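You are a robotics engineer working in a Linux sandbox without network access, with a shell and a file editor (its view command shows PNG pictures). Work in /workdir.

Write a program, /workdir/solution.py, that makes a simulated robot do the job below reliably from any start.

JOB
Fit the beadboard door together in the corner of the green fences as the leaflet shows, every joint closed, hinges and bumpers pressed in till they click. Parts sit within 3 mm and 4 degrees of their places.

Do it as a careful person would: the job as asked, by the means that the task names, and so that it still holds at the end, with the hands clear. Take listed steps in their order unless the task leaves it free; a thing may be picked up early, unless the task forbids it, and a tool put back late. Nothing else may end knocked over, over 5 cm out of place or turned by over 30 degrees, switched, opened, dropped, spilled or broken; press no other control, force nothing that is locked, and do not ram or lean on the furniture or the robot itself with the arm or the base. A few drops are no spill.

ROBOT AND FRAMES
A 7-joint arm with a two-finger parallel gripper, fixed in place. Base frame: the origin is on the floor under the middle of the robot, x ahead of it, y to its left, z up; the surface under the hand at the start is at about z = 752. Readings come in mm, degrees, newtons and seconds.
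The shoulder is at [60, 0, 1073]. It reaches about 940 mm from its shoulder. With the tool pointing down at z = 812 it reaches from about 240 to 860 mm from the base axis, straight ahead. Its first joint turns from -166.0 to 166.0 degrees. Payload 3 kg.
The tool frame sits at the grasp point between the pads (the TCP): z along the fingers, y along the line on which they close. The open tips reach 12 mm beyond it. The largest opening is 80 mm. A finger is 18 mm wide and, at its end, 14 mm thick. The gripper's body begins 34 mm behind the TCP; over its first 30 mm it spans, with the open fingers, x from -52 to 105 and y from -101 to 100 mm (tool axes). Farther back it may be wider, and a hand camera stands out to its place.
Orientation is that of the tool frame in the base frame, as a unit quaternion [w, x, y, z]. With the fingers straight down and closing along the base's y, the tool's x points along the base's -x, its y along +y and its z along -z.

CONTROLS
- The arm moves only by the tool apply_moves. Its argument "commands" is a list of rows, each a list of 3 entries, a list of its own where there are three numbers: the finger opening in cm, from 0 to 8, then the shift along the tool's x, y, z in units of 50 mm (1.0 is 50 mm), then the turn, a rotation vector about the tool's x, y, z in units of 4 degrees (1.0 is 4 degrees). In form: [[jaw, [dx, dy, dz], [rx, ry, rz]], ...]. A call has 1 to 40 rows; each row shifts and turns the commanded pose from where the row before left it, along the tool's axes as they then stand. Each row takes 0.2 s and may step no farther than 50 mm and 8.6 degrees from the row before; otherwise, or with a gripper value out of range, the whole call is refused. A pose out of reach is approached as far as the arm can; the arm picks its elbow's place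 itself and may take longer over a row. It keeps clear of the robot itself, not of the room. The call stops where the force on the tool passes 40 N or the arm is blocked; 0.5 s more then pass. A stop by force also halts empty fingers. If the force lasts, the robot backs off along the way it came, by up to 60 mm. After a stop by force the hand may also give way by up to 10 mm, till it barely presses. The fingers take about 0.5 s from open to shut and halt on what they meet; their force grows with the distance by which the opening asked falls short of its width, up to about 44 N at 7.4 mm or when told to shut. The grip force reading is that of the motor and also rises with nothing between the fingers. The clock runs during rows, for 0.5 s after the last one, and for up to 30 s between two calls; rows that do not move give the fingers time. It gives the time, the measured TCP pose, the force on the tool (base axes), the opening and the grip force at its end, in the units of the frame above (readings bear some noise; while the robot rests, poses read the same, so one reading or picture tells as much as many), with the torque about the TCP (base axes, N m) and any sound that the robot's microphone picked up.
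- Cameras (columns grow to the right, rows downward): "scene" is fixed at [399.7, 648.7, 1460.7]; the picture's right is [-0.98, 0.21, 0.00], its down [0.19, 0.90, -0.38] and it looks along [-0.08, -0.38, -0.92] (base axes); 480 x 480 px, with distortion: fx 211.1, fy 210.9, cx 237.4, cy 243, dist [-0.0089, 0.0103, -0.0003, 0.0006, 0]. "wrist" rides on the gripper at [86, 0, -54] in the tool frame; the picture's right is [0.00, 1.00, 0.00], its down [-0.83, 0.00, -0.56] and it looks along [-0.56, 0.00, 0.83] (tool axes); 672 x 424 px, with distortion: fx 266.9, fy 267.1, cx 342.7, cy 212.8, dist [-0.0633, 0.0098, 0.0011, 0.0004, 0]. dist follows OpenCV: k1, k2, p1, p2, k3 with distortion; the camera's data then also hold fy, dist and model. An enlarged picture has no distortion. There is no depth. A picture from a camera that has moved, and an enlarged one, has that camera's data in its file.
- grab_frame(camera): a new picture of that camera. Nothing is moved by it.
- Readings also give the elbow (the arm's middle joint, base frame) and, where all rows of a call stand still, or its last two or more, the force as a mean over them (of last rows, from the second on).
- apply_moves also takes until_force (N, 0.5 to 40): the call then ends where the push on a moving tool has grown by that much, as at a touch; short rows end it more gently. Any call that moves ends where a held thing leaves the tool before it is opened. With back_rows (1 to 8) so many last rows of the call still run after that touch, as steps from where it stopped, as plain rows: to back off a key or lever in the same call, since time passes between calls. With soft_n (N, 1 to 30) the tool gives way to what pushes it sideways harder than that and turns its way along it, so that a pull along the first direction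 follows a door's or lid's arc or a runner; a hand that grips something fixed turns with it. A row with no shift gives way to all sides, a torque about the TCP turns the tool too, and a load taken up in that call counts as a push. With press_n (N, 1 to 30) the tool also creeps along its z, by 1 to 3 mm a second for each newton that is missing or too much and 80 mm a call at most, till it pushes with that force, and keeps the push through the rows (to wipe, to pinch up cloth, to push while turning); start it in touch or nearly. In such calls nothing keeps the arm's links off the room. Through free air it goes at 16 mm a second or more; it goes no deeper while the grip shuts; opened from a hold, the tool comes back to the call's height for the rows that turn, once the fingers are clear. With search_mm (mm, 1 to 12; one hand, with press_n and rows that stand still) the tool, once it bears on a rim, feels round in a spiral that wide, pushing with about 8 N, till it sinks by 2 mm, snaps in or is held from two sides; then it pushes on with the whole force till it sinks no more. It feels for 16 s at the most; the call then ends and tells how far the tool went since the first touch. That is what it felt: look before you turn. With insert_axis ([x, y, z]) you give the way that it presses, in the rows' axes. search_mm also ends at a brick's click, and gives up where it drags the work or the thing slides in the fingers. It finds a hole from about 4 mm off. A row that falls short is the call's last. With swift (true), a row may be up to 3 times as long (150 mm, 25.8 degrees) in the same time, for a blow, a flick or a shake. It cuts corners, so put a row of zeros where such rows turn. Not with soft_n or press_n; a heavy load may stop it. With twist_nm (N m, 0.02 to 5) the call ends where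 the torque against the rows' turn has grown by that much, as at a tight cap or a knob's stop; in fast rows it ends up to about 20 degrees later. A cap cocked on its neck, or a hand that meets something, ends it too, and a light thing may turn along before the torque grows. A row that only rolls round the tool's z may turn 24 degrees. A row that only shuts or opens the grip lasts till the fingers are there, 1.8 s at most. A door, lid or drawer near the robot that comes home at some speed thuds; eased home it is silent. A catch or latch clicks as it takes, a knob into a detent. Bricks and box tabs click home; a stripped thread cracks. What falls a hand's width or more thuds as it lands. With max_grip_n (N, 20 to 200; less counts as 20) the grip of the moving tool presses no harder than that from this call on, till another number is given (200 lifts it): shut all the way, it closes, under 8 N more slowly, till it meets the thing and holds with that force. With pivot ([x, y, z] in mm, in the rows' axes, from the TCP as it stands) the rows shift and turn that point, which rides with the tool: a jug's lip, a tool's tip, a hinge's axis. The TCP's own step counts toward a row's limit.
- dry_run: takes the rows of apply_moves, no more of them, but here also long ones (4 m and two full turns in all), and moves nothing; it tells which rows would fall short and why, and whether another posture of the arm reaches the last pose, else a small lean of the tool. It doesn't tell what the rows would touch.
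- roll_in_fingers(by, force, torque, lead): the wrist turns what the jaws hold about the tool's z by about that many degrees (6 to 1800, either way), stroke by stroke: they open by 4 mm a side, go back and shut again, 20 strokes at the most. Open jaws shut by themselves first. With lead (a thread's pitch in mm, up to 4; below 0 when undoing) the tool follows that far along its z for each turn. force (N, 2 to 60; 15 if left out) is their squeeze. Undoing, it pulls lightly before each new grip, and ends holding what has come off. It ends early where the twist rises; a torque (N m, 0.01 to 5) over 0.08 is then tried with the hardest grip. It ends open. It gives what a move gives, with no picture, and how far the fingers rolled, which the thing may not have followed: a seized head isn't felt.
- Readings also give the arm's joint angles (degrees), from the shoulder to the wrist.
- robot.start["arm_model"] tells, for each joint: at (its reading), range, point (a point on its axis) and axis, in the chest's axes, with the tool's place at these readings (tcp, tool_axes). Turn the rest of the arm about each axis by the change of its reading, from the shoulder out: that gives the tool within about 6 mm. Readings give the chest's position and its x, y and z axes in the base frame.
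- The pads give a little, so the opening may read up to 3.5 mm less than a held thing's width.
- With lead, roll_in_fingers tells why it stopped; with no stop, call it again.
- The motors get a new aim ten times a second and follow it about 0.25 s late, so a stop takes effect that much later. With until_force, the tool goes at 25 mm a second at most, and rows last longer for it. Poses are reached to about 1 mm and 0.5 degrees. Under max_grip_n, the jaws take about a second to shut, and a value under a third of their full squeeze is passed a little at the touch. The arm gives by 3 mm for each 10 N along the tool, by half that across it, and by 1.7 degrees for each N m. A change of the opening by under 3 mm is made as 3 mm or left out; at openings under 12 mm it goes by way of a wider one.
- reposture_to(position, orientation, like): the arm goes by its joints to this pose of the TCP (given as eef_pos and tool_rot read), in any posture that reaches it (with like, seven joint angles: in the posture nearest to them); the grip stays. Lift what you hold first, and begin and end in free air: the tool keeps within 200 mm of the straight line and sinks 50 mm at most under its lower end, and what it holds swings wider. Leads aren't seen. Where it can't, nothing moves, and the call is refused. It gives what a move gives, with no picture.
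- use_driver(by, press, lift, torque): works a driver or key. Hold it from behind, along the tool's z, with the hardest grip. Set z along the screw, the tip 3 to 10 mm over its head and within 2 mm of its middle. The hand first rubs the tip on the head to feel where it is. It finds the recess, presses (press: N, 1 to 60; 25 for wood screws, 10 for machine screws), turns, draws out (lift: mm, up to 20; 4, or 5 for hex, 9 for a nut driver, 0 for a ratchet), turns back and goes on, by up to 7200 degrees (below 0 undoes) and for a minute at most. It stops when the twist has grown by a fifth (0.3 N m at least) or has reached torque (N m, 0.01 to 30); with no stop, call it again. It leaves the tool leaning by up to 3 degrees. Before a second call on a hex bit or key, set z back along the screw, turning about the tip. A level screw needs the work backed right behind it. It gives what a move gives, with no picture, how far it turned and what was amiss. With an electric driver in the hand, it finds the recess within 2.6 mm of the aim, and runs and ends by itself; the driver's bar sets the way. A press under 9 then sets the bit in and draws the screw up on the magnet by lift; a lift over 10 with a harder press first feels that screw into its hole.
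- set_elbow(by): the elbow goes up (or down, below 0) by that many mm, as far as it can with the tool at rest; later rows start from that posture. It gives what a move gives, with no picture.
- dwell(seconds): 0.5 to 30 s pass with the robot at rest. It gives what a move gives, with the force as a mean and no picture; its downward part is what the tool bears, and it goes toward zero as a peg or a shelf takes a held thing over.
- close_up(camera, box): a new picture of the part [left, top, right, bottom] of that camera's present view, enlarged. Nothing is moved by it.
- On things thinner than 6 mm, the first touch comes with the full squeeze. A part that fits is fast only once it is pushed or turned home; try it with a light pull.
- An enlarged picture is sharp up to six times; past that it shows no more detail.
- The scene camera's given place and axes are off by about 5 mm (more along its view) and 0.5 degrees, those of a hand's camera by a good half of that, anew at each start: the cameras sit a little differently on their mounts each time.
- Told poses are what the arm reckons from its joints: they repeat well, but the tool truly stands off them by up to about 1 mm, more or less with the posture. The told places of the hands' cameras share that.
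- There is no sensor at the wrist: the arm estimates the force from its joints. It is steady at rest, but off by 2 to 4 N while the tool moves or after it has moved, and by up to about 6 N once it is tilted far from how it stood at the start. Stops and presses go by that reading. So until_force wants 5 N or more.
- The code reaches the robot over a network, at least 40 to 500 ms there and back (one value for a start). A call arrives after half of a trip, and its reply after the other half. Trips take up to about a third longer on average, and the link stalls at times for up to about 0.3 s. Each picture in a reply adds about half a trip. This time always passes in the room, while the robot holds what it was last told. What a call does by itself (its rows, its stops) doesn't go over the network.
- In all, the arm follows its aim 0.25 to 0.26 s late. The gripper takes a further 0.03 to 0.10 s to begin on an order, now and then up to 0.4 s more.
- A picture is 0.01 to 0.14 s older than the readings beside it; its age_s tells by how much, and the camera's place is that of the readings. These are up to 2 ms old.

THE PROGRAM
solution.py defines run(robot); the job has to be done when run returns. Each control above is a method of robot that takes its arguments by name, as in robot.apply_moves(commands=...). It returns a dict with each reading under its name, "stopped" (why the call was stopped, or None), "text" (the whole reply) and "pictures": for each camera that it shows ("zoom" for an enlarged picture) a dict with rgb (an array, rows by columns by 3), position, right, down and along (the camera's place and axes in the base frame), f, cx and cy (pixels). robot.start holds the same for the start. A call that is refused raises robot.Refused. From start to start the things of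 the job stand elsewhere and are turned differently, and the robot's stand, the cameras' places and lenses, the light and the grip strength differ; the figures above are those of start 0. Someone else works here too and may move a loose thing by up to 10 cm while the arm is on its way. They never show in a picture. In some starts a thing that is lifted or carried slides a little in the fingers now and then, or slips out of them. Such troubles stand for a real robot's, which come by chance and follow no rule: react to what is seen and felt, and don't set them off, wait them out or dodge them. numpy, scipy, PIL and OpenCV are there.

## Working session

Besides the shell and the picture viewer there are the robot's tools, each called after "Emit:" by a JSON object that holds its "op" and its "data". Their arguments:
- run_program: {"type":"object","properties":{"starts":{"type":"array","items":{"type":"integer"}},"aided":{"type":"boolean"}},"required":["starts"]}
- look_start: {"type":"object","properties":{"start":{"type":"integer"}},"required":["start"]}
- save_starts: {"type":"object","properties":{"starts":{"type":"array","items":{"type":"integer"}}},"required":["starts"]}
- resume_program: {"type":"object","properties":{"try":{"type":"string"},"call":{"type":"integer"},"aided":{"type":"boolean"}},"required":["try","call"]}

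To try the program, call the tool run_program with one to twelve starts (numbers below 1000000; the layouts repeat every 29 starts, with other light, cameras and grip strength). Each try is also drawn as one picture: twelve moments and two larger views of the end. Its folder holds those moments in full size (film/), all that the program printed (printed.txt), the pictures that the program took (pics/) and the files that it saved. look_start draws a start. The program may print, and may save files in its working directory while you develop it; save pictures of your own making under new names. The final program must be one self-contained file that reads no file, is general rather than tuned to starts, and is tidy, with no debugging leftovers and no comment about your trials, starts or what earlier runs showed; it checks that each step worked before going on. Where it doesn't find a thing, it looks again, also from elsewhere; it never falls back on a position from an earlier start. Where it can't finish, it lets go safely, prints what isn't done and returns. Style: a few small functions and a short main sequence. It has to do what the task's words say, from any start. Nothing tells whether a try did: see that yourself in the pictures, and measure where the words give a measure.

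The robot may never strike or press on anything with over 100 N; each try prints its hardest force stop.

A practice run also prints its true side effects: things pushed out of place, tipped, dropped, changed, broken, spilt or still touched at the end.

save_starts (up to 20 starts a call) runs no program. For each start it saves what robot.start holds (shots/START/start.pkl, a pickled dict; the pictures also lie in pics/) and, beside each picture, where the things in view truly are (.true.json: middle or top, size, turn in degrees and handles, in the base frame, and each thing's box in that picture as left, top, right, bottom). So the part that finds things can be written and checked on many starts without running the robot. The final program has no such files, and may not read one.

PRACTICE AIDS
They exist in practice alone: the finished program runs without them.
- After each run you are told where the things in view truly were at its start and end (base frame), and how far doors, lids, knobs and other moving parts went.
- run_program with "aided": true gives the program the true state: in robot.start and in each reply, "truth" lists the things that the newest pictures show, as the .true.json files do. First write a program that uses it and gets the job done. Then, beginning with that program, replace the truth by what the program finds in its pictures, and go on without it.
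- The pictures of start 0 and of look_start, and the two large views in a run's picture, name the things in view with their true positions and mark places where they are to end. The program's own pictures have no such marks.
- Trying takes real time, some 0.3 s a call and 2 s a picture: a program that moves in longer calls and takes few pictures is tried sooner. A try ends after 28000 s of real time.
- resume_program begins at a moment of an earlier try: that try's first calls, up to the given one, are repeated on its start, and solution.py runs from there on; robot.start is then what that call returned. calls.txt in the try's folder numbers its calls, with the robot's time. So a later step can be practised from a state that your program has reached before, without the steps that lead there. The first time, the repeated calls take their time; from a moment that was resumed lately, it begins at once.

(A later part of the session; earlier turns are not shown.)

```bash
cd /workdir; cat src/vision.py
```

```text
# ---------------------------------------------------------------- shapes

def block(x0, x1, y0, y1, z0, z1):
    return np.array(list(itertools.product((x0, x1), (y0, y1), (z0, z1))), float)


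def rod(x, y, *rings):
    """The corners of a round body along z, given as (radius, z) rings."""
    return np.array([(x, y, z) + radius * unit(angle) for radius, z in rings for angle in range(0, 360, 15)])


def ring(x, y, z, radius):
    points = rod(x, y, (radius, z + 0.05))
    return np.vstack([points, points[:1]])


class Solid:
    """A convex body."""

    def __init__(self, corners):
        self.corners, self.hull = corners, ConvexHull(corners)
        self.planes = self.hull.equations[np.unique(self.hull.equations.round(4), axis=0, return_index=True)[1]]

    def gap(self, points):
        """How far the points lie outside (below 0: inside)."""
        return (points @ self.planes[:, :3].T + self.planes[:, 3]).max(-1)

    def hides(self, points, eye):
        height = points @ self.planes[:, :3].T + self.planes[:, 3] + 0.03
        rate = (eye - points) @ self.planes[:, :3].T
        crossing = -height / np.where(np.abs(rate) < 1e-9, 1e-9, rate)
        return np.where(rate < 0, crossing, 0).max(1).clip(0) < np.where(rate >= 0, crossing, 1).min(1).clip(max=1)

    def edges(self):
        """(start, end, one face's normal, the other's) for each edge."""
        normals = self.hull.equations[:, :3]
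        for face, (corners, others) in enumerate(zip(self.hull.simplices, self.hull.neighbors)):
            for k, other in enumerate(others):
                if other > face and normals[face] @ normals[other] < 0.9999:
                    yield (*self.corners[np.delete(corners, k)], normals[face], normals[other])


class Shape:
    """What a thing looks like: convex bodies, lines drawn on them, and spots that show its colour."""

    def __init__(self, name, bodies, lines=(), colour=None, spots=((0, 0, 0),), pitch=6.0, period=360):
        self.name, self.colour, self.spots, self.pitch, self.period = name, colour, np.array(spots), pitch, period
        self.solids = [Solid(body) for body in bodies]
        edges = [edge for solid in self.solids for edge in solid.edges()]
        edges += [(a, b, up(1), up(-1)) for line in lines for a, b in zip(line, line[1:])]
        samples = []
        for a, b, one, other in edges:
            length = np.linalg.norm(b - a)
            count = max(1, round(length / pitch))
            samples += [(a + (b - a) * (k + 0.5) / count, (b - a) / length, one, other, [length / count] * 3)
                        for k in range(count)]
        samples = np.array(samples)
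        buried = sum((solid.gap(samples[:, 0]) < 0.01 for solid in self.solids), np.zeros(len(samples))) > 1
        self.points, self.tangents, self.one, self.other, lengths = np.moveaxis(samples[~buried], 1, 0)
        self.lengths = lengths[:, 0]
        self.corners = np.vstack(list(bodies) + list(lines))
        self.core = (self.spots + self.corners.mean(0)) / 2
        self.size = np.linalg.norm(self.corners[:, :2], axis=1).max()
        self.probes = self.points[::max(1, len(self.points) // 250)]

    def outline(self, frame, eye):
        """Points, tangents and lengths of the edges that show from the eye."""
        eye = frame.inverse()(eye)
        rays = eye - self.points
        shown = np.flatnonzero((rays * self.one).sum(1) * (rays * self.other).sum(1) < 0)
        for solid in self.solids:
            shown = shown[~solid.hides(self.points[shown], eye)]
        return frame(self.points[shown]), self.tangents[shown] @ frame.R.T, self.lengths[shown]


def spots(xs, ys, z):
    return list(itertools.product(xs, ys, [z]))


def stile(name, holes):
    return Shape(name, [block(-27, 27, -130, 130, 0, 19)], [ring(x, y, 19, radius) for x, y, radius in holes],
                 "brown", spots((-21, 21), range(-120, 121, 30), 19), 2.5)


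def hinge(name, frame, colour_spots):
    """The bodies are given upright, with the origin where the cup meets the door's face."""
    bodies = [rod(0, 0, (17.3, -11.5), (17.3, 0)), rod(0, 0, (19, 0), (19, 2)), block(-2.5, 14.5, -31, 31, 0, 2),
              block(-10, 8, -7, 7, 2, 19.5), block(-16.3, -2, -8.5, 8.5, 16, 69.5)]
    bodies += [rod(6, y, (3, -10), (4, -8.5), (4, 0)) for y in (-24, 24)]
    dots = [Frame((-1.2, 0, z), turn("y", 90))(ring(0, 0, 0, 3.75)) for z in (33.8, 55.7)]
    return Shape(name, [frame(body) for body in bodies], [frame(dot) for dot in dots], "grey", frame(colour_spots), 1.5)


def bumper(name, frame, colour_spots):
    """The bodies are given upright, with the origin in the middle of the head."""
    bodies = [rod(0, 0, (6, -3.7), (6.5, -3.3), (6.5, 3.3), (5.2, 4.8)), rod(0, 0, (1.5, -11.5), (2.4, -10.3), (2.4, -3.7))]
    return Shape(name, [frame(body) for body in bodies], [], "black", frame(colour_spots), 0.8)


# A hinge or a bumper lies with its tail, the end that will be on top, along x.
HINGE_LYING = Frame((-25, 0, 18.3), turn("y", 92.4) @ turn("z", 180))
BUMPER_LYING = Frame((0, 0, 6.5), turn("y", 90) @ turn("z", 180))
HINGE_SPOTS = [(-2, 0, z) for z in range(22, 66, 6)] + [(8, 0, 10), (8, -24, 1), (8, 24, 1), (14, 0, -5)]
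BUMPER_SPOTS = [(0, y, z) for y in (-3.5, 0, 3.5) for z in (-1.5, 2)]
CUPS, BUMPER_HOLES = [(-4.5, 75), (-4.5, -75)], [(-13, 112), (-13, -112)]

HINGE_STILE = stile("hinge stile", [(x, y, 17.5) for x, y in CUPS]
                    + [(x + 6, y + side, 4.3) for x, y in CUPS for side in (-24, 24)])
CLOSING_STILE = stile("closing stile", [(x, y, 2.8) for x, y in BUMPER_HOLES])
RAIL = Shape("rail", [block(-27, 27, -86, 86, 0, 19), block(-27, 17, -95, 95, 6.4, 12.6)], [],
             "brown", spots((-21, 21), range(-80, 81, 32), 19), 2.5)
SLAT = Shape("slat", [np.vstack([block(-21.3, 21.3, -75, 75, 0, 11.7), block(-20.4, 20.4, -75, 75, 0, 12.7)]),
                      block(-19.5, 19.5, -84.5, 84.5, 0, 6)], [], "white", spots((-15, 15), range(-66, 67, 33), 12.7), 2.5, 180)
HINGE = hinge("hinge", HINGE_LYING, HINGE_SPOTS)
BUMPER = bumper("bumper", BUMPER_LYING, BUMPER_SPOTS)
HOLDER = Shape("holder", [block(-20, 20, -45, 45, 0, 16)], [ring(0, y, 16, 2.8) for y in (-22, 22)],
               "wood", spots((-12, 12), (-36, 0, 36), 16), 2.5, 180)
SHEET = np.array([(-210, 25, 49), (-210, 0, 0), (210, 0, 0), (210, 25, 49)], float)
LEAFLET = Shape("leaflet", [], [SHEET], "white", spots(range(-200, 201, 20), [2.5], 5), 3.0)
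TENT = Shape("leaflet", [np.array([(x, y, z) for x in (-214, 214) for y, z in ((-6, 0), (135, 277), (199, 0))], float)])
JIG = Shape("jig", [block(*BOARD, 0, BOARD_Z)] + [block(*box, BOARD_Z, FENCE_Z) for box in FENCES]
            + [block(*box, BOARD_Z, STRIP_Z) for box in STRIPS])
PALM = Shape("palm", [block(-32, 32, -102, 102, -104, -34), block(-52, 0, -45, 45, -104, -44.6),
                      block(0, 105, -50, 50, -104, -49), rod(0, 0, (55, -270), (55, -104))], pitch=12.0)


@functools.lru_cache(None)
def fingers(opening, spare=0.0):
    """The two fingers, grown by the spare length."""
    x, y = FINGER_HALF + spare, opening / 2 - spare
    wrist_end = block(-x - 2, x + 2, y + 6, y + 33 + 2 * spare, -35, -34)
    knuckle = block(-x, x, y, y + 15 + 2 * spare, -7, -6)
    tip = block(-x, x, y, y + 13.8 + 2 * spare, TIP - 1, TIP + spare)
    bodies = [np.vstack([knuckle, end]) * (1, side, 1) for end in (tip, wrist_end) for side in (1, -1)]
    return Shape("fingers", bodies, pitch=3.0)


# ---------------------------------------------------------------- finding things in a picture

EDGE_RANGE = (0.01, 0.06)
ALL_WAYS = 0.3 * np.eye(6).reshape(6, 2, 3)
SLIDES = ALL_WAYS[[0, 1, 5]]


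class Thing:
    """A shape at a place, with how well a picture bore that out."""

    def __init__(self, shape, frame, score=0.0):
        self.shape, self.frame, self.score = shape, frame, score

    def gap(self, points):
        local = self.frame.inverse()(points)
        return np.min([np.full(local.shape[:-1], 1e3)] + [solid.gap(local) for solid in self.shape.solids], axis=0)

    @property
    def corners(self):
        return self.frame(self.shape.corners)

    @property
    def surroundings(self):
        return np.vstack([self.corners + 8 * unit(way) for way in range(0, 360, 90)])

    def clearance(self, other):
        mine, theirs = self.corners, other.corners
        apart = np.maximum(mine.min(0) - theirs.max(0), theirs.min(0) - mine.max(0)).max()
        return apart if apart > 20 else min(a.gap(b.frame(b.shape.probes)).min() for a, b in ((self, other), (other, self)))

    def hides(self, points, eye):
        back = self.frame.inverse()
        return np.any([solid.hides(back(points), back(eye)) for solid in self.shape.solids], axis=0)

    def overlaps(self, other):
        return any((a.gap(b.frame(b.shape.core)) < -1).mean() > 0.25 for a, b in ((self, other), (other, self)))

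    def moved(self, frame):
        return Thing(self.shape, frame, self.score)


def ramp(value, low, high):
    return np.clip((value - low) / (high - low), 0, 1)


class Sight:
    """The edges and colours of a view, apart from what the hand and other things hide."""

    def __init__(self, view, white, blockers):
        self.view, self.eye, self.blockers = view, view.camera.p, blockers
        red, green, blue = np.log(cv2.GaussianBlur(view.rgb, (0, 0), 0.8) / white + 0.06).transpose(2, 0, 1)
        self.tones = np.dstack([green, 2 * (red - green), 1.5 * (red - blue)])
        self.slopes = [cv2.Sobel(self.tones, -1, *axis) / 8 for axis in ((1, 0), (0, 1))]
        brown, pale = ramp(red - green, 0.2, 0.32), ramp(red - blue, 0.3, 0.18) * (1 - greenness(view.rgb / white * 200))
        light = np.log(cv2.medianBlur(view.rgb[..., 1].astype(np.uint8), 101) / white[1] + 0.06)
        self.colours = {"brown": brown, "white": pale * ramp(green - light, -0.7, -0.4), "grey": pale,
                        "black": ramp(green, -0.45, -0.75) * ramp(red - blue, 0.35, 0.2),
                        "wood": (1 - brown) * (1 - pale)}

    def shows(self, points):
        pixels, flat = self.view.project(points), points.reshape(-1, 3)
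        shown = ((pixels > 3) & (pixels < np.array(self.view.rgb.shape[1::-1]) - 4)).all(-1).ravel()
        for thing in self.blockers:
            shown[shown] = ~thing.hides(flat[shown], self.eye)
        return shown.reshape(points.shape[:-1])

    def edge_strength(self, pixels, normals):
        """How steeply the tones change across an edge with these normals, less how they change along it."""
        gx, gy = (self.view.sample(slope, pixels) for slope in self.slopes)
        nx, ny = normals[..., :1], normals[..., 1:]
        return np.maximum(np.linalg.norm(gx * nx + gy * ny, axis=-1) - np.linalg.norm(gy * nx - gx * ny, axis=-1), 0)

    def trace(self, shape, frame):
        """The outline's points that show, their pixels and normals, their lengths, and the share that shows."""
        points, tangents, lengths = shape.outline(frame, self.eye)
        shown = self.shows(points)
        pixels = self.view.project(points)
        along = self.view.project(points + 0.2 * tangents) - pixels
        scale = np.linalg.norm(along, axis=1) + 1e-9
        weights = lengths * scale
        normals = along[:, ::-1] * (1, -1) / scale[:, None]
        return points[shown], pixels[shown], normals[shown], weights[shown], lengths[shown].sum() / lengths.sum()

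    def score(self, shape, frame):
        """From 0 to 1: how much of the outline and of the colour is there."""
        points, pixels, normals, weights, share = self.trace(shape, frame)
        inner = frame(shape.spots)
        inner = inner[self.shows(inner)]
        if len(points) < 12 or not len(inner):
            return 0.0
        slack = max(0.6, 0.3 * self.magnification(frame.p))
        strength = self.edge_strength(pixels[:, None] + normals[:, None] * slack * np.c_[-1:2], normals[:, None]).max(1)
        colour = self.view.sample(self.colours[shape.colour], self.view.project(inner)[None]).mean()
        return np.average(ramp(strength, *EDGE_RANGE), weights=weights) * ramp(colour, 0, 0.7) * ramp(share, -0.2, 0.6)

    def magnification(self, point):
        return self.view.focal[0] / np.linalg.norm(point - self.eye)

    def pulls(self, shape, frame, span, moves):
        """For each point of the outline: how the moves shift it, where the picture's edge lies, and a weight."""
        points, pixels, normals, weights, _ = self.trace(shape, frame)
        if len(points) < 12:
            return np.zeros((0, len(moves))), np.zeros(0), np.zeros(0)
        offsets = np.linspace(-span, span, 25)
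        strength = self.edge_strength(pixels[:, None] + normals[:, None] * offsets[:, None], normals[:, None])
        merit = np.sqrt(strength) * (1 - 0.4 * (offsets / span) ** 2)
        strength *= np.abs(offsets - offsets[merit.argmax(1), None]) <= max(1.0, span / 12)
        found = np.average(np.broadcast_to(offsets, strength.shape), 1, strength ** 2 + 1e-12)
        shifts = [self.view.project(frame.nudged(*move)(frame.inverse()(points))) - pixels for move in moves]
        return (shifts * normals).sum(-1).T, found, weights / weights.mean() * ramp(strength.max(1), *EDGE_RANGE)

    def fit(self, shape, frame, doubt, moves=SLIDES, also=()):
        """Moves the shape, from up to `doubt` mm off, till its outline lies on the edges of this and other sights."""
        sights = [self, *also]
        for share in (1, 0.6, 0.35, 0.2, 0.1, 0.1):
            span = max(1.5, doubt * share * self.magnification(frame.p))
            rates, found, weights = map(np.concatenate, zip(*(s.pulls(shape, frame, span, moves) for s in sights)))
            amounts = np.zeros(len(moves))
            for scale in np.geomspace(span, max(0.5, span / 4), 6):
                trusted = rates.T * weights / (1 + ((found - rates @ amounts) / scale) ** 2) ** 2
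                amounts = np.linalg.solve(trusted @ rates + 0.02 * np.eye(len(moves)), trusted @ found)
            frame = frame.nudged(*np.tensordot(amounts, moves, 1))
        return Thing(shape, frame, np.mean([sight.score(shape, frame) for sight in sights]))

    def search(self, shape, middle, radius, yaws=None, rest=Frame()):
        """The things of this shape that lie within the radius of the middle and at its height, best first."""
        pitch, level = shape.pitch, middle[2] + rest(shape.spots)[:, 2].mean()
        cells, margin = int(radius / pitch), int((1.3 * shape.size + 10) / pitch)
        half = (cells + margin) * pitch
        plan = Plan((middle[0] - half, middle[0] + half + 0.1, middle[1] - half, middle[1] + half + 0.1), pitch)
        colour = plan.draw(self.view, self.colours[shape.colour], level)
        if cv2.blur(colour, (9, 9))[margin:-margin, margin:-margin].max() < 0.45:
            return []
        shown = self.shows(plan.points(level))
        colour = np.where(shown, colour, 0.3)
        blur = max(0.01, 0.4 * pitch * self.magnification(middle))
        tones = plan.draw(self.view, cv2.GaussianBlur(self.tones, (0, 0), blur), level)
        gx, gy = (cv2.Sobel(tones, -1, *axis) / 8 for axis in ((1, 0), (0, 1)))
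        across = [np.linalg.norm(gx * float(c) + gy * float(s), axis=-1) for c, s, _ in map(unit, np.arange(12) * 15)]
        edges = [np.where(shown, cv2.dilate(ramp(across[k] - across[k - 6], *EDGE_RANGE), np.ones((2, 2))), 0.3)
                 for k in range(12)]

        def cast(points):
            """Where the points seem to lie on the plan, in cells from its middle."""
            seen = self.eye + (points - self.eye) * ((self.eye[2] - level) / (self.eye[2] - points[:, 2]))[:, None]
            return (seen - middle)[:, :2] / pitch

        def gather(images, places):
            starts = (np.round(places).astype(int) + margin).clip(0, 2 * margin)
            return sum(image[y:y + 2 * cells + 1, x:x + 2 * cells + 1] for image, (x, y) in zip(images, starts)) / len(starts)

        yaws = np.arange(0, 360 if shape.size < 60 else 180, min(15, 140 * pitch / shape.size)) if yaws is None else yaws
        scores = []
        for yaw in yaws:
            frame = Frame.flat(*middle, yaw) @ rest
            points, tangents, lengths = shape.outline(frame, self.eye)
            picks = np.searchsorted(np.cumsum(lengths), (np.arange(70) + 0.5) / 70 * lengths.sum())
            places = cast(points[picks])
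            sides = np.round(bearing((cast(points[picks] + tangents[picks]) - places).T) / 15).astype(int) + 6
            scores.append(gather([edges[side % 12] for side in sides], places + 0.5)
                          * ramp(gather(itertools.repeat(colour), cast(frame(shape.spots))), 0, 0.7))
        best, turns = np.max(scores, 0), np.argmax(scores, 0)
        peaks = np.argwhere((best == ndimage.maximum_filter(best, 7)) & (best > 0.3))
        found = []
        for row, column in sorted(peaks, key=lambda cell: -best[tuple(cell)])[:5]:
            place = middle + np.array([column - cells, row - cells, 0]) * pitch
            found += [self.fit(shape, Frame.flat(*place, yaws[turns[row, column]] + flip) @ rest, 2.5 * pitch)
                      for flip in ([0, 180] if shape.colour == "brown" else [0])]
        return distinct(found)


def distinct(things):
    """The best-seen things that do not overlap."""
    kept = []
    for thing in sorted(things, key=lambda thing: -thing.score):
        if thing.score > 0.3 and not any(thing.overlaps(other) or thing.clearance(other) < -5 for other in kept):
            kept.append(thing)
    return kept
```

```bash
cd /workdir; cat src/bench.py
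```

```text
# ---------------------------------------------------------------- what lies where, and the ways between

TABLE = (-470, 785, -332, 260)
WALL_X, LANE_X, LANE_Y = -499.0, (-330.0, 600.0), -130.0
LOOSE_SHAPES = (HINGE_STILE, CLOSING_STILE, RAIL, SLAT, HINGE, BUMPER, HOLDER)
LEAST_SCORE = collections.defaultdict(lambda: 0.7, {HINGE: 0.5, HOLDER: 0.6})
SURVEY = [(-330, -190), (-330, 60), (-90, 60), (-90, -190), (170, 70), (420, 60), (420, -190), (660, -190), (660, 60)]
OVER_JIG = [(60, -60), (240, -60), (240, -220), (60, -220)]
LEVELS = (0, 6, 12, 19, 25, 31)
# Ways to look at a place, the handiest first: (heading from outward, lean, slant).
OVERHEAD = [(90, 26, 0), (0, 26, 0), (135, 26, 0), (180, 26, 0), (0, 10, 20), (180, 34, -20), (0, 0, 30)]
ASIDE = [(90, 0, 30), (-90, 0, 30), (135, 0, 30), (0, 0, 35)]


def resting_poses(shape):
    """How a fallen thing of this shape may come to lie."""
    turns = [np.eye(3)]
    if shape is HINGE:
        turns += [turn("y", 19) @ turn("x", roll) for roll in (90, 180, 270)] + [HINGE_LYING.R.T]
    if shape is BUMPER:
        turns += [turn("y", 90)]
    return [Frame(up(-(shape.corners @ R[2]).min()), R) for R in turns]


class Workbench:
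    """The things on the table, as last seen."""

    def __init__(self, arm, white):
        self.arm, self.white = arm, white
        self.fixed, self.loose, self.built = [Thing(JIG, Frame())], [], []
        self.held = None

    def moving_parts(self, pose, opening, held=None):
        load = [held.moved(pose @ held.frame)] if held else []
        return [Thing(PALM, pose), Thing(fingers(round(opening)), pose)] + load

    def room(self, parts, ignore=None):
        """The least distance from these parts to the table and the things on it; none is left at the wall."""
        least_x, _, least_z = np.vstack([part.corners for part in parts]).min(0)
        others = [thing for thing in self.fixed + self.built + self.loose if thing is not ignore]
        return min([least_z] + [part.clearance(thing) for part in parts for thing in others]) if least_x > WALL_X else 0

    def fits(self, pose, opening, margin, ignore=None):
        return self.arm.within_reach(pose) and self.room(self.moving_parts(pose, opening), ignore) > margin

    def routes(self, goal, margin):
        """Clear ways to the goal, the lowest first: straight across, or by the free lane over the jig."""
        arm = self.arm
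        opening = arm.width if self.held else max(arm.jaw, arm.width)
        for rise in (0, 12, 25, 40, 55, 70, 90, 130, 200, 280):
            ends = [pose.at(max(pose.p[2], min(arm.aim.p[2], goal.p[2]) + rise)) for pose in (arm.aim, goal)]
            lane = [Frame((np.clip(end.p[0], *LANE_X), LANE_Y, end.p[2]), end.R) for end in ends]
            for route in (ends, [ends[0], *lane, ends[1]]):
                poses = [pose for a, b in zip(route, route[1:]) for pose in arm.between(a, b, 18)]
                if (all(map(arm.within_reach, poses))
                        and all(self.room(self.moving_parts(pose, opening, self.held)) > margin for pose in poses)):
                    yield route + [goal]

    def travel(self, goal, then=()):
        """Goes to the goal clear of everything, if it can go on from there, and tells whether it arrived."""
        arm = self.arm
        for margin in (11, 25, 40):
            routes = itertools.islice(self.routes(goal, margin), 4)
            route = next((route for route in routes if arm.can_follow(*route, *then)), None)
            if not route:
                return False
            stopped = arm.move(*route, step=30 if self.held else 45, rest=2)
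            if self.held and arm.width < 5:
                return False
            if not stopped:
                return True
        return False

    def go_over(self, point, distance, ways=OVERHEAD):
        """Brings the camera to a view of the point, and tells whether it found one."""
        for heading, lean, slant in ways:
            pose = camera_pose(point, self.arm.outward(point) + heading, distance, lean, slant)
            if self.fits(pose, OPEN, 12) and self.travel(pose):
                if self.fits(pose, OPEN, 45):
                    self.arm.straighten()
                return True
        return False

    def look(self, focus=None):
        """What the hand camera sees; with a focus, a close-up of those points, which must follow a plain look."""
        view = self.arm.picture() if focus is None else self.arm.enlarge(focus)
        return Sight(view, self.white, self.fixed[1:] + [Thing(fingers(round(self.arm.width), 1.5), self.arm.pose)])

    def find_leaflet(self):
        for x in (100, 250, -50):
            self.arm.move(camera_pose(np.array([x, -230.0, 0]), 90, 390, -5, 0), rest=2)
            sight = self.look()
            found = distinct([thing for middle in (-50.0, 150.0, 350.0)
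                              for thing in sight.search(LEAFLET, np.array([middle, 170, 0]), 130, range(-30, 31, 2))])
            if found and found[0].score > 0.8:
                self.fixed.append(Thing(TENT, found[0].frame))
                return
        raise Trouble("the leaflet is not in sight, so the arm cannot keep clear of it")

    def confirm(self, thing):
        """The thing as a close-up shows it, its way round included."""
        sight = self.look(thing.surroundings)
        turns = range(0, 360, 30) if thing.shape is BUMPER else range(0, thing.shape.period, 180)
        fits = [sight.fit(thing.shape, thing.frame @ Frame.flat(0, 0, 0, yaw), 3) for yaw in turns]
        return max(fits, key=lambda fit: fit.score)

    def plausible(self, thing):
        return (inside(*thing.frame.p[:2], [TABLE]) and thing.corners[:, 2].min() > -5
                and not any(map(thing.overlaps, self.fixed + self.built)))

    def keep(self, things):
        self.loose = distinct([thing for thing in things if thing.score > LEAST_SCORE[thing.shape]])

    def scan(self, middle, radius=140):
        """Looks at a square of the table from above, and renews what is known of it."""
        self.arm.jaw = OPEN
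        if self.go_over(middle, 400):
            sight = self.look()
            known = [thing for thing in self.loose if np.abs(thing.frame.p - middle)[:2].max() < radius - 25]
            found = [sight.fit(thing.shape, thing.frame, 3) for thing in known]
            found += [thing for shape in LOOSE_SHAPES for thing in sight.search(shape, middle * (1, 1, 0), radius)]
            found = [self.confirm(thing) for thing in distinct(filter(self.plausible, found)) if thing.score > 0.5]
            self.keep([thing for thing in self.loose if thing not in known] + found)

    def seek(self, shape, middle, radius=110):
        """Looks from two sides for a thing that has fallen, and so may lie askew or on top of others."""
        area, sights = middle * (1, 1, 0) + rod(0, 0, (radius + shape.size, 15)), []
        for ways in (OVERHEAD, ASIDE):
            if self.go_over(area.mean(0), 320, ways):
                self.look()
                sights.append(self.look(area))
        guesses = [thing for sight in sights[:1] for level, rest in itertools.product(LEVELS, resting_poses(shape))
                   for thing in sight.search(shape, area.mean(0) + up(level - 15), radius, rest=rest)]
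        for doubt in (12, 4):
            guesses = [sights[0].fit(shape, thing.frame, doubt, ALL_WAYS, sights[1:]) for thing in guesses]
        self.keep(self.loose + list(filter(self.plausible, guesses)))

    def look_for(self, lost):
        """Looks round the place of a loose thing that is no longer there."""
        self.loose.remove(lost)
        self.scan(lost.frame.p)
        self.seek(lost.shape, lost.frame.p)

    def survey(self):
        for x, y in SURVEY:
            self.scan(np.array([x, y, 0.0]))

    def find(self, shape):
        """The loose things of this shape; while none is known, the jig and the table are searched anew."""
        seek = functools.partial(self.seek, shape)
        searches = [(self.scan, (x + 50, y + 40)) for x, y in SURVEY] + [(seek, place) for place in OVER_JIG + SURVEY]
        for search, place in searches:
            things = [thing for thing in self.loose if thing.shape is shape]
            if things:
                return things
            search(np.array([*place, 0.0]), 140)
        raise Trouble(f"no {shape.name} is to be found")

    def still_there(self, thing, doubt=5):
        """Renews a loose thing's place from where the hand is. If it has gone, looks round for it."""
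        sight = self.look()
        for moves in (SLIDES, ALL_WAYS):
            seen = sight.fit(thing.shape, thing.frame, doubt + 1, moves)
            if seen.score > LEAST_SCORE[thing.shape] - 0.05 and np.linalg.norm(seen.frame.p - thing.frame.p) < doubt:
                thing.frame, thing.score = seen.frame, max(thing.score, seen.score)
                return True
        self.look_for(thing)
        return False
```

```bash
cd /workdir; cat src/hands.py
```

```text
# ---------------------------------------------------------------- taking, dragging, putting down and pushing

# Where a shape can be held: the place, the heading there, the width, how far the jaws may be askew, and a cost.
Handle = collections.namedtuple("Handle", "place way width twists rolls cost")
Grasp = collections.namedtuple("Grasp", "cost margin pose held opening width")
STRAIGHT, SKEW, ANY, TILT = (0,), (0, -20, 20), (0, -20, 20, -40, 40), (0, -10, 10)
STILE_HANDLES = [Handle((0, y, 0), 90, 54, STRAIGHT, TILT, abs(y) / 3) for y in (0, -20, 20, -40, 40)]
HANDLES = {
    HINGE_STILE: STILE_HANDLES,
    CLOSING_STILE: STILE_HANDLES,
    RAIL: [Handle((0, y, 0), 90, 54, STRAIGHT, TILT, abs(y) / 4) for y in (0, -20, 20, -40, 40, -60, 60)],
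    SLAT: [Handle((0, y, 0), 90, 42.4, STRAIGHT, STRAIGHT, abs(y) / 5) for y in (0, -20, 20, -40, 40, -60, 60)],
    HINGE: [Handle((x, 0, 0), 0, 17.6, SKEW, TILT, x / 2 - 6) for x in (12, 22, 32)]
           + [Handle((-27, 0, 13), 0, 62, STRAIGHT, TILT, 25)]
           + [Handle((-29, y, 15), 90, 13, SKEW, TILT, 30) for y in (-27, 27)],
    BUMPER: [Handle((x, 0, 0), 0, 12, ANY, STRAIGHT, abs(x)) for x in (0, -6, 6)]
            + [Handle((-3, y, 0), 90, 15, ANY, STRAIGHT, 12 + abs(y)) for y in (0, -6, 6)],
}
# To turn a fitting over: the hand's lean before and after, and its headings from the fitting's tail.
TUMBLES = {HINGE: (35, -45, SKEW), BUMPER: (-25, 50, range(0, 360, 45))}
HOVER, DRAG_OPENING = 26.0, 14


def with_tips_at(pose, height, opening):
    """The pose, raised or lowered till the fingers' lowest corner is at this height."""
    return pose.shifted(up(height - pose(fingers(round(opening)).corners)[:, 2].min()))


@functools.lru_cache(None)
def grasps_of(shape, tips):
    """Every way of holding the shape with the fingertips that high above its underside, the plainest first."""
    leans = (0, -10, 10, -20, 20) if shape.size > 60 else (0, -15, 15, -25, 25, 35, 45)
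    grasps = []
    for handle, side, lean in itertools.product(HANDLES[shape], (0, 180), leans):
        place = Frame.flat(*handle.place, handle.way + side)
        square = place @ with_tips_at(tool_pose((0, 0, 0), 0, lean), tips, OPEN)
        for twist, roll, spare in itertools.product(handle.twists, handle.rolls if tips < 5 else STRAIGHT, (14, 7)):
            opening = min(OPEN, round(handle.width + spare + 0.35 * abs(twist)))
            pose = place @ with_tips_at(tool_pose((0, 0, 0), twist, lean, roll), 1.2 if roll else tips, opening)
            cost = handle.cost + (abs(lean) + abs(twist) + 14 - spare) / 2 + 2 * abs(roll)
            grasps += [Grasp(cost + extra, margin, pose, Thing(shape, square.inverse()), opening, handle.width)
                       for extra, margin in ((0, 4.0), (12, 0.9))]
    return sorted(grasps, key=lambda grasp: grasp.cost)


def free_grasps(bench, thing, tips, targets, shift=0, limit=np.inf):
    """(grasp, target) where the hand has reach and room both at the thing, so shifted, and at the target."""
    shifted = thing.moved(thing.frame.shifted(shift))
    for grasp in itertools.takewhile(lambda grasp: grasp.cost < limit, grasps_of(thing.shape, tips)):
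        pose = shifted.frame @ grasp.pose
        if (pose.R[2, 2] < -0.5 and bench.fits(pose.shifted(up(grasp.margin - 0.9)), grasp.opening, grasp.margin, thing)
                and bench.fits(pose, grasp.opening, -1, thing)
                and all(part.clearance(shifted) > 0.5 for part in bench.moving_parts(pose, grasp.opening))):
            for target in targets:
                if bench.fits(target @ grasp.held.frame.inverse(), grasp.width + 6, 0.3, thing):
                    yield grasp, target


def dragging_poses(bench, thing):
    """Hand poses with the fingertips on top of the thing, the plainest first."""
    for handle, inward in itertools.product(HANDLES[thing.shape], (0, 10)):
        outward = bench.arm.outward(thing.frame.p)
        spot = thing.frame(handle.place) - inward * unit(outward)
        column = spot + np.outer(np.arange(0, 45, 0.5), up(1))
        solid = column[thing.gap(column) < 0]
        for heading, lean in ((90, 0), (0, 0), (0, -20), (180, 20), (180, 35), (180, 45)) if len(solid) else ():
            yield with_tips_at(tool_pose(spot, outward + heading, lean), solid[-1, 2], DRAG_OPENING)


def plan_drag(bench, thing, tips, targets):
    """The hand's pose and the shortest shift that brings the thing to where it is easy to take."""
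    poses = [pose for pose in dragging_poses(bench, thing) if bench.fits(pose, DRAG_OPENING, 2, thing)][:12]
    ways = list(bench.arm.outward(thing.frame.p) + 180 + np.array(sorted(range(-160, 181, 20), key=abs)))
    for length in (30, 45, 60, 80, 100, 125, 150, 180, 220) if poses else ():
        for way in list(ways):
            shift = length * unit(way)
            slid = [thing.moved(thing.frame.shifted(share * shift + up(3))) for share in (0.5, 1)]
            if bench.room(slid, thing) < 1.5 or not inside(*slid[1].corners.T[:2], [TABLE]).all():
                ways.remove(way)
            elif all(any(free_grasps(bench, thing, tips, targets, share * shift, limit))
                     for share, limit in ((1, 12), (0.6, 25))):
                for pose in poses:
                    if all(bench.fits(pose.shifted(shift * k / 4), DRAG_OPENING, 2, thing) for k in range(1, 5)):
                        return thing, pose, shift
    return None


def drag(bench, thing, pose, shift):
    arm = bench.arm
    arm.jaw = DRAG_OPENING
    if not bench.travel(pose.shifted(up(HOVER))) or not bench.still_there(thing):
        return
    if not arm.move(pose.shifted(up(3)), until_force=7, step=5):
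        arm.move(pose.shifted(up(-3)), until_force=6, step=1)
        pressed = arm.pose.shifted(up(-1.8))
        arm.move(pressed, pressed.shifted(shift), step=5, rest=2)
    arm.rise(HOVER)
    bench.scan(thing.frame.p + shift / 2)


def grip(bench, thing, grasp, feel=0.0):
    """Goes down round the thing from the hovering place and shuts the fingers on it.

    With a length to feel, the fingers go that much deeper, to find the surface that it lies on."""
    arm, pose = bench.arm, thing.frame @ grasp.pose
    arm.move(pose.shifted(up(HOVER - 3)))
    touched = (arm.move(pose.shifted(up(4)), until_force=8, step=4)
               or arm.move(pose.shifted(up(-feel)), until_force=6, step=1.2))
    if arm.pose.p[2] < pose.p[2] + 2.5:
        if touched:
            arm.move(arm.pose.shifted(up(0.7)))
        arm.move(jaw=0, rest=5)
        if abs(arm.width - grasp.width) < 5:
            bench.loose.remove(thing)
            bench.held = grasp.held
            return True
        arm.move(jaw=grasp.opening, rest=3)
    arm.rise(HOVER)
    bench.look_for(thing)
    return False


def try_grasp(bench, thing, grasp, feel=0.0):
    """Goes to the thing, checks that it is still there and grips it; tells whether it is held."""
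    pose = thing.frame @ grasp.pose
    bench.arm.jaw = grasp.opening
    return (bench.travel(pose.shifted(up(HOVER)), then=[pose]) and bench.still_there(thing)
            and grip(bench, thing, grasp, feel))


def turn_over(bench, thing):
    """Takes a fitting that lies the wrong way up with the hand tilted, and sets it on the door tilted the other way."""
    (before, after, twists), handle = TUMBLES[thing.shape], HANDLES[thing.shape][0]
    spot, opening = thing.frame(handle.place + up(7)), handle.width + 16
    for twist, heading in itertools.product(twists, (0, 90, 180)):
        pose = with_tips_at(tool_pose(spot, thing.frame.yaw + twist, before), thing.corners[:, 2].min() + 1.5, opening)
        grasp = Grasp(0, 0, thing.frame.inverse() @ pose, thing.moved(pose.inverse() @ thing.frame), opening, handle.width)
        end = tool_pose(JIG_MIDDLE, heading, after)
        lowest = min(part.corners[:, 2].min() for part in bench.moving_parts(end, opening, grasp.held))
        end = end.shifted(up(DOOR_Z + 1 - lowest))
        if bench.fits(pose, opening, 0, thing) and bench.fits(end, opening, 0, thing):
            if try_grasp(bench, thing, grasp):
                lay(bench, end @ grasp.held.frame)
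            return True
    return False


def take(bench, shape, tips, targets):
    """Picks up the handiest loose thing of this shape, and returns the target that the grasp suits."""
    misses, stuck = 0, False
    for _ in range(16):
        things = bench.find(shape)
        things = [thing for thing in things if thing.frame.p[2] > 4] or things
        plans = [(*plan, thing) for thing in things
                 for plan in itertools.islice(free_grasps(bench, thing, tips, targets), misses + 1)]
        if misses < min(len(plans), 6):
            grasp, target, thing = sorted(plans, key=lambda plan: plan[0].cost)[misses]
            if try_grasp(bench, thing, grasp):
                return target
            misses += 1
        elif shape in TUMBLES and things[0].frame.R[2, 2] < 0.5 and turn_over(bench, things[0]):
            misses = 0
        elif plan := next(filter(None, (plan_drag(bench, thing, tips, targets) for thing in things)), None):
            drag(bench, *plan)
            misses = 0
        elif stuck:
            break
        else:
            bench.look_for(things[0])
            misses, stuck = 0, True
    raise Trouble(f"the {shape.name} could not be picked up")


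def released(bench):
    """What was held, now a loose thing where the hand last had it."""
    thing, bench.held = bench.held.moved(bench.arm.pose @ bench.held.frame), None
    bench.loose.append(thing)
    return thing


def let_go(bench, spare=6):
    arm, thing = bench.arm, released(bench)
    arm.move(arm.pose.shifted(up(0.8)))
    arm.move(jaw=arm.width + spare, rest=3)
    arm.rise(HOVER)
    return thing


def carry(bench, place):
    """Brings what is held to that place, and tells whether it is still held. If not, looks for it."""
    arm, pose = bench.arm, place @ bench.held.frame.inverse()
    arrived = bench.travel(pose) or (arm.width > 5 and bench.go_over(JIG_MIDDLE, 330) and bench.travel(pose))
    if arm.width < 5:
        bench.look_for(released(bench))
    elif not arrived:
        raise Trouble(f"there is no way to carry the {bench.held.shape.name}")
    return bench.held is not None


def lay(bench, target):
    """Lays what is held at the target, and returns it if it is then seen there."""
    arm, pose = bench.arm, target @ bench.held.frame.inverse()
    if carry(bench, target.shifted(up(HOVER))):
        if not arm.move(pose.shifted(up(5)), until_force=7, step=4):
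            arm.move(pose.shifted(up(-3)), until_force=6, step=1.5)
        thing = let_go(bench)
        thing.frame = target
        if bench.still_there(thing, 8):
            return thing
    return None


def bring(bench, shape, tips, targets):
    """Lays a loose thing of this shape at one of the targets, and returns it as it is seen there."""
    for _ in range(8):
        thing = lay(bench, take(bench, shape, tips, targets))
        if thing:
            return thing
    raise Trouble(f"the {shape.name} could not be laid down")


def push(bench, thing, slot, heading, opening, force, tips):
    """Slides the thing along the heading with the fingers' sides, till it is home or held up."""
    arm, way = bench.arm, unit(heading)
    rear, home = ((frame(thing.shape.corners) @ way).min() for frame in (thing.frame, slot))
    beside, run_up = thing.frame.at(0).p, max(home - rear, 0) + 7
    ends = [with_tips_at(tool_pose(beside + (home - FINGER_HALF - beside @ way) * way, heading, 0, roll), tips, opening)
            for roll in (0, -6, 6, -12, 12, -18, 18)]
    end = max(ends, key=lambda end: min(6, bench.room([Thing(PALM, end.shifted(-k * way)) for k in (0, run_up)])))
    start, near, eased = (end.shifted(-length * way) for length in (run_up, 9, 12))
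    arm.jaw = opening
    if not bench.fits(start, opening, -1, thing) or not bench.travel(start.shifted(up(HOVER))):
        return
    if not arm.move(start, until_force=8, step=5):
        pause = [near, near, eased, eased] if run_up > 20 else []  # lets a slat that hangs off the strips tip flat
        if not arm.move(*pause, end.shifted(-3 * way), until_force=force, step=4):
            arm.move(end.shifted((4 + 0.6 * force) * way), until_force=force, step=1.5)
        short = (end.p - arm.pose.p) @ way
        thing.frame = thing.frame.shifted((home - rear - short) * way)
        arm.move(end.shifted(-(short + 4) * way), rest=1)
    arm.rise(HOVER)
```

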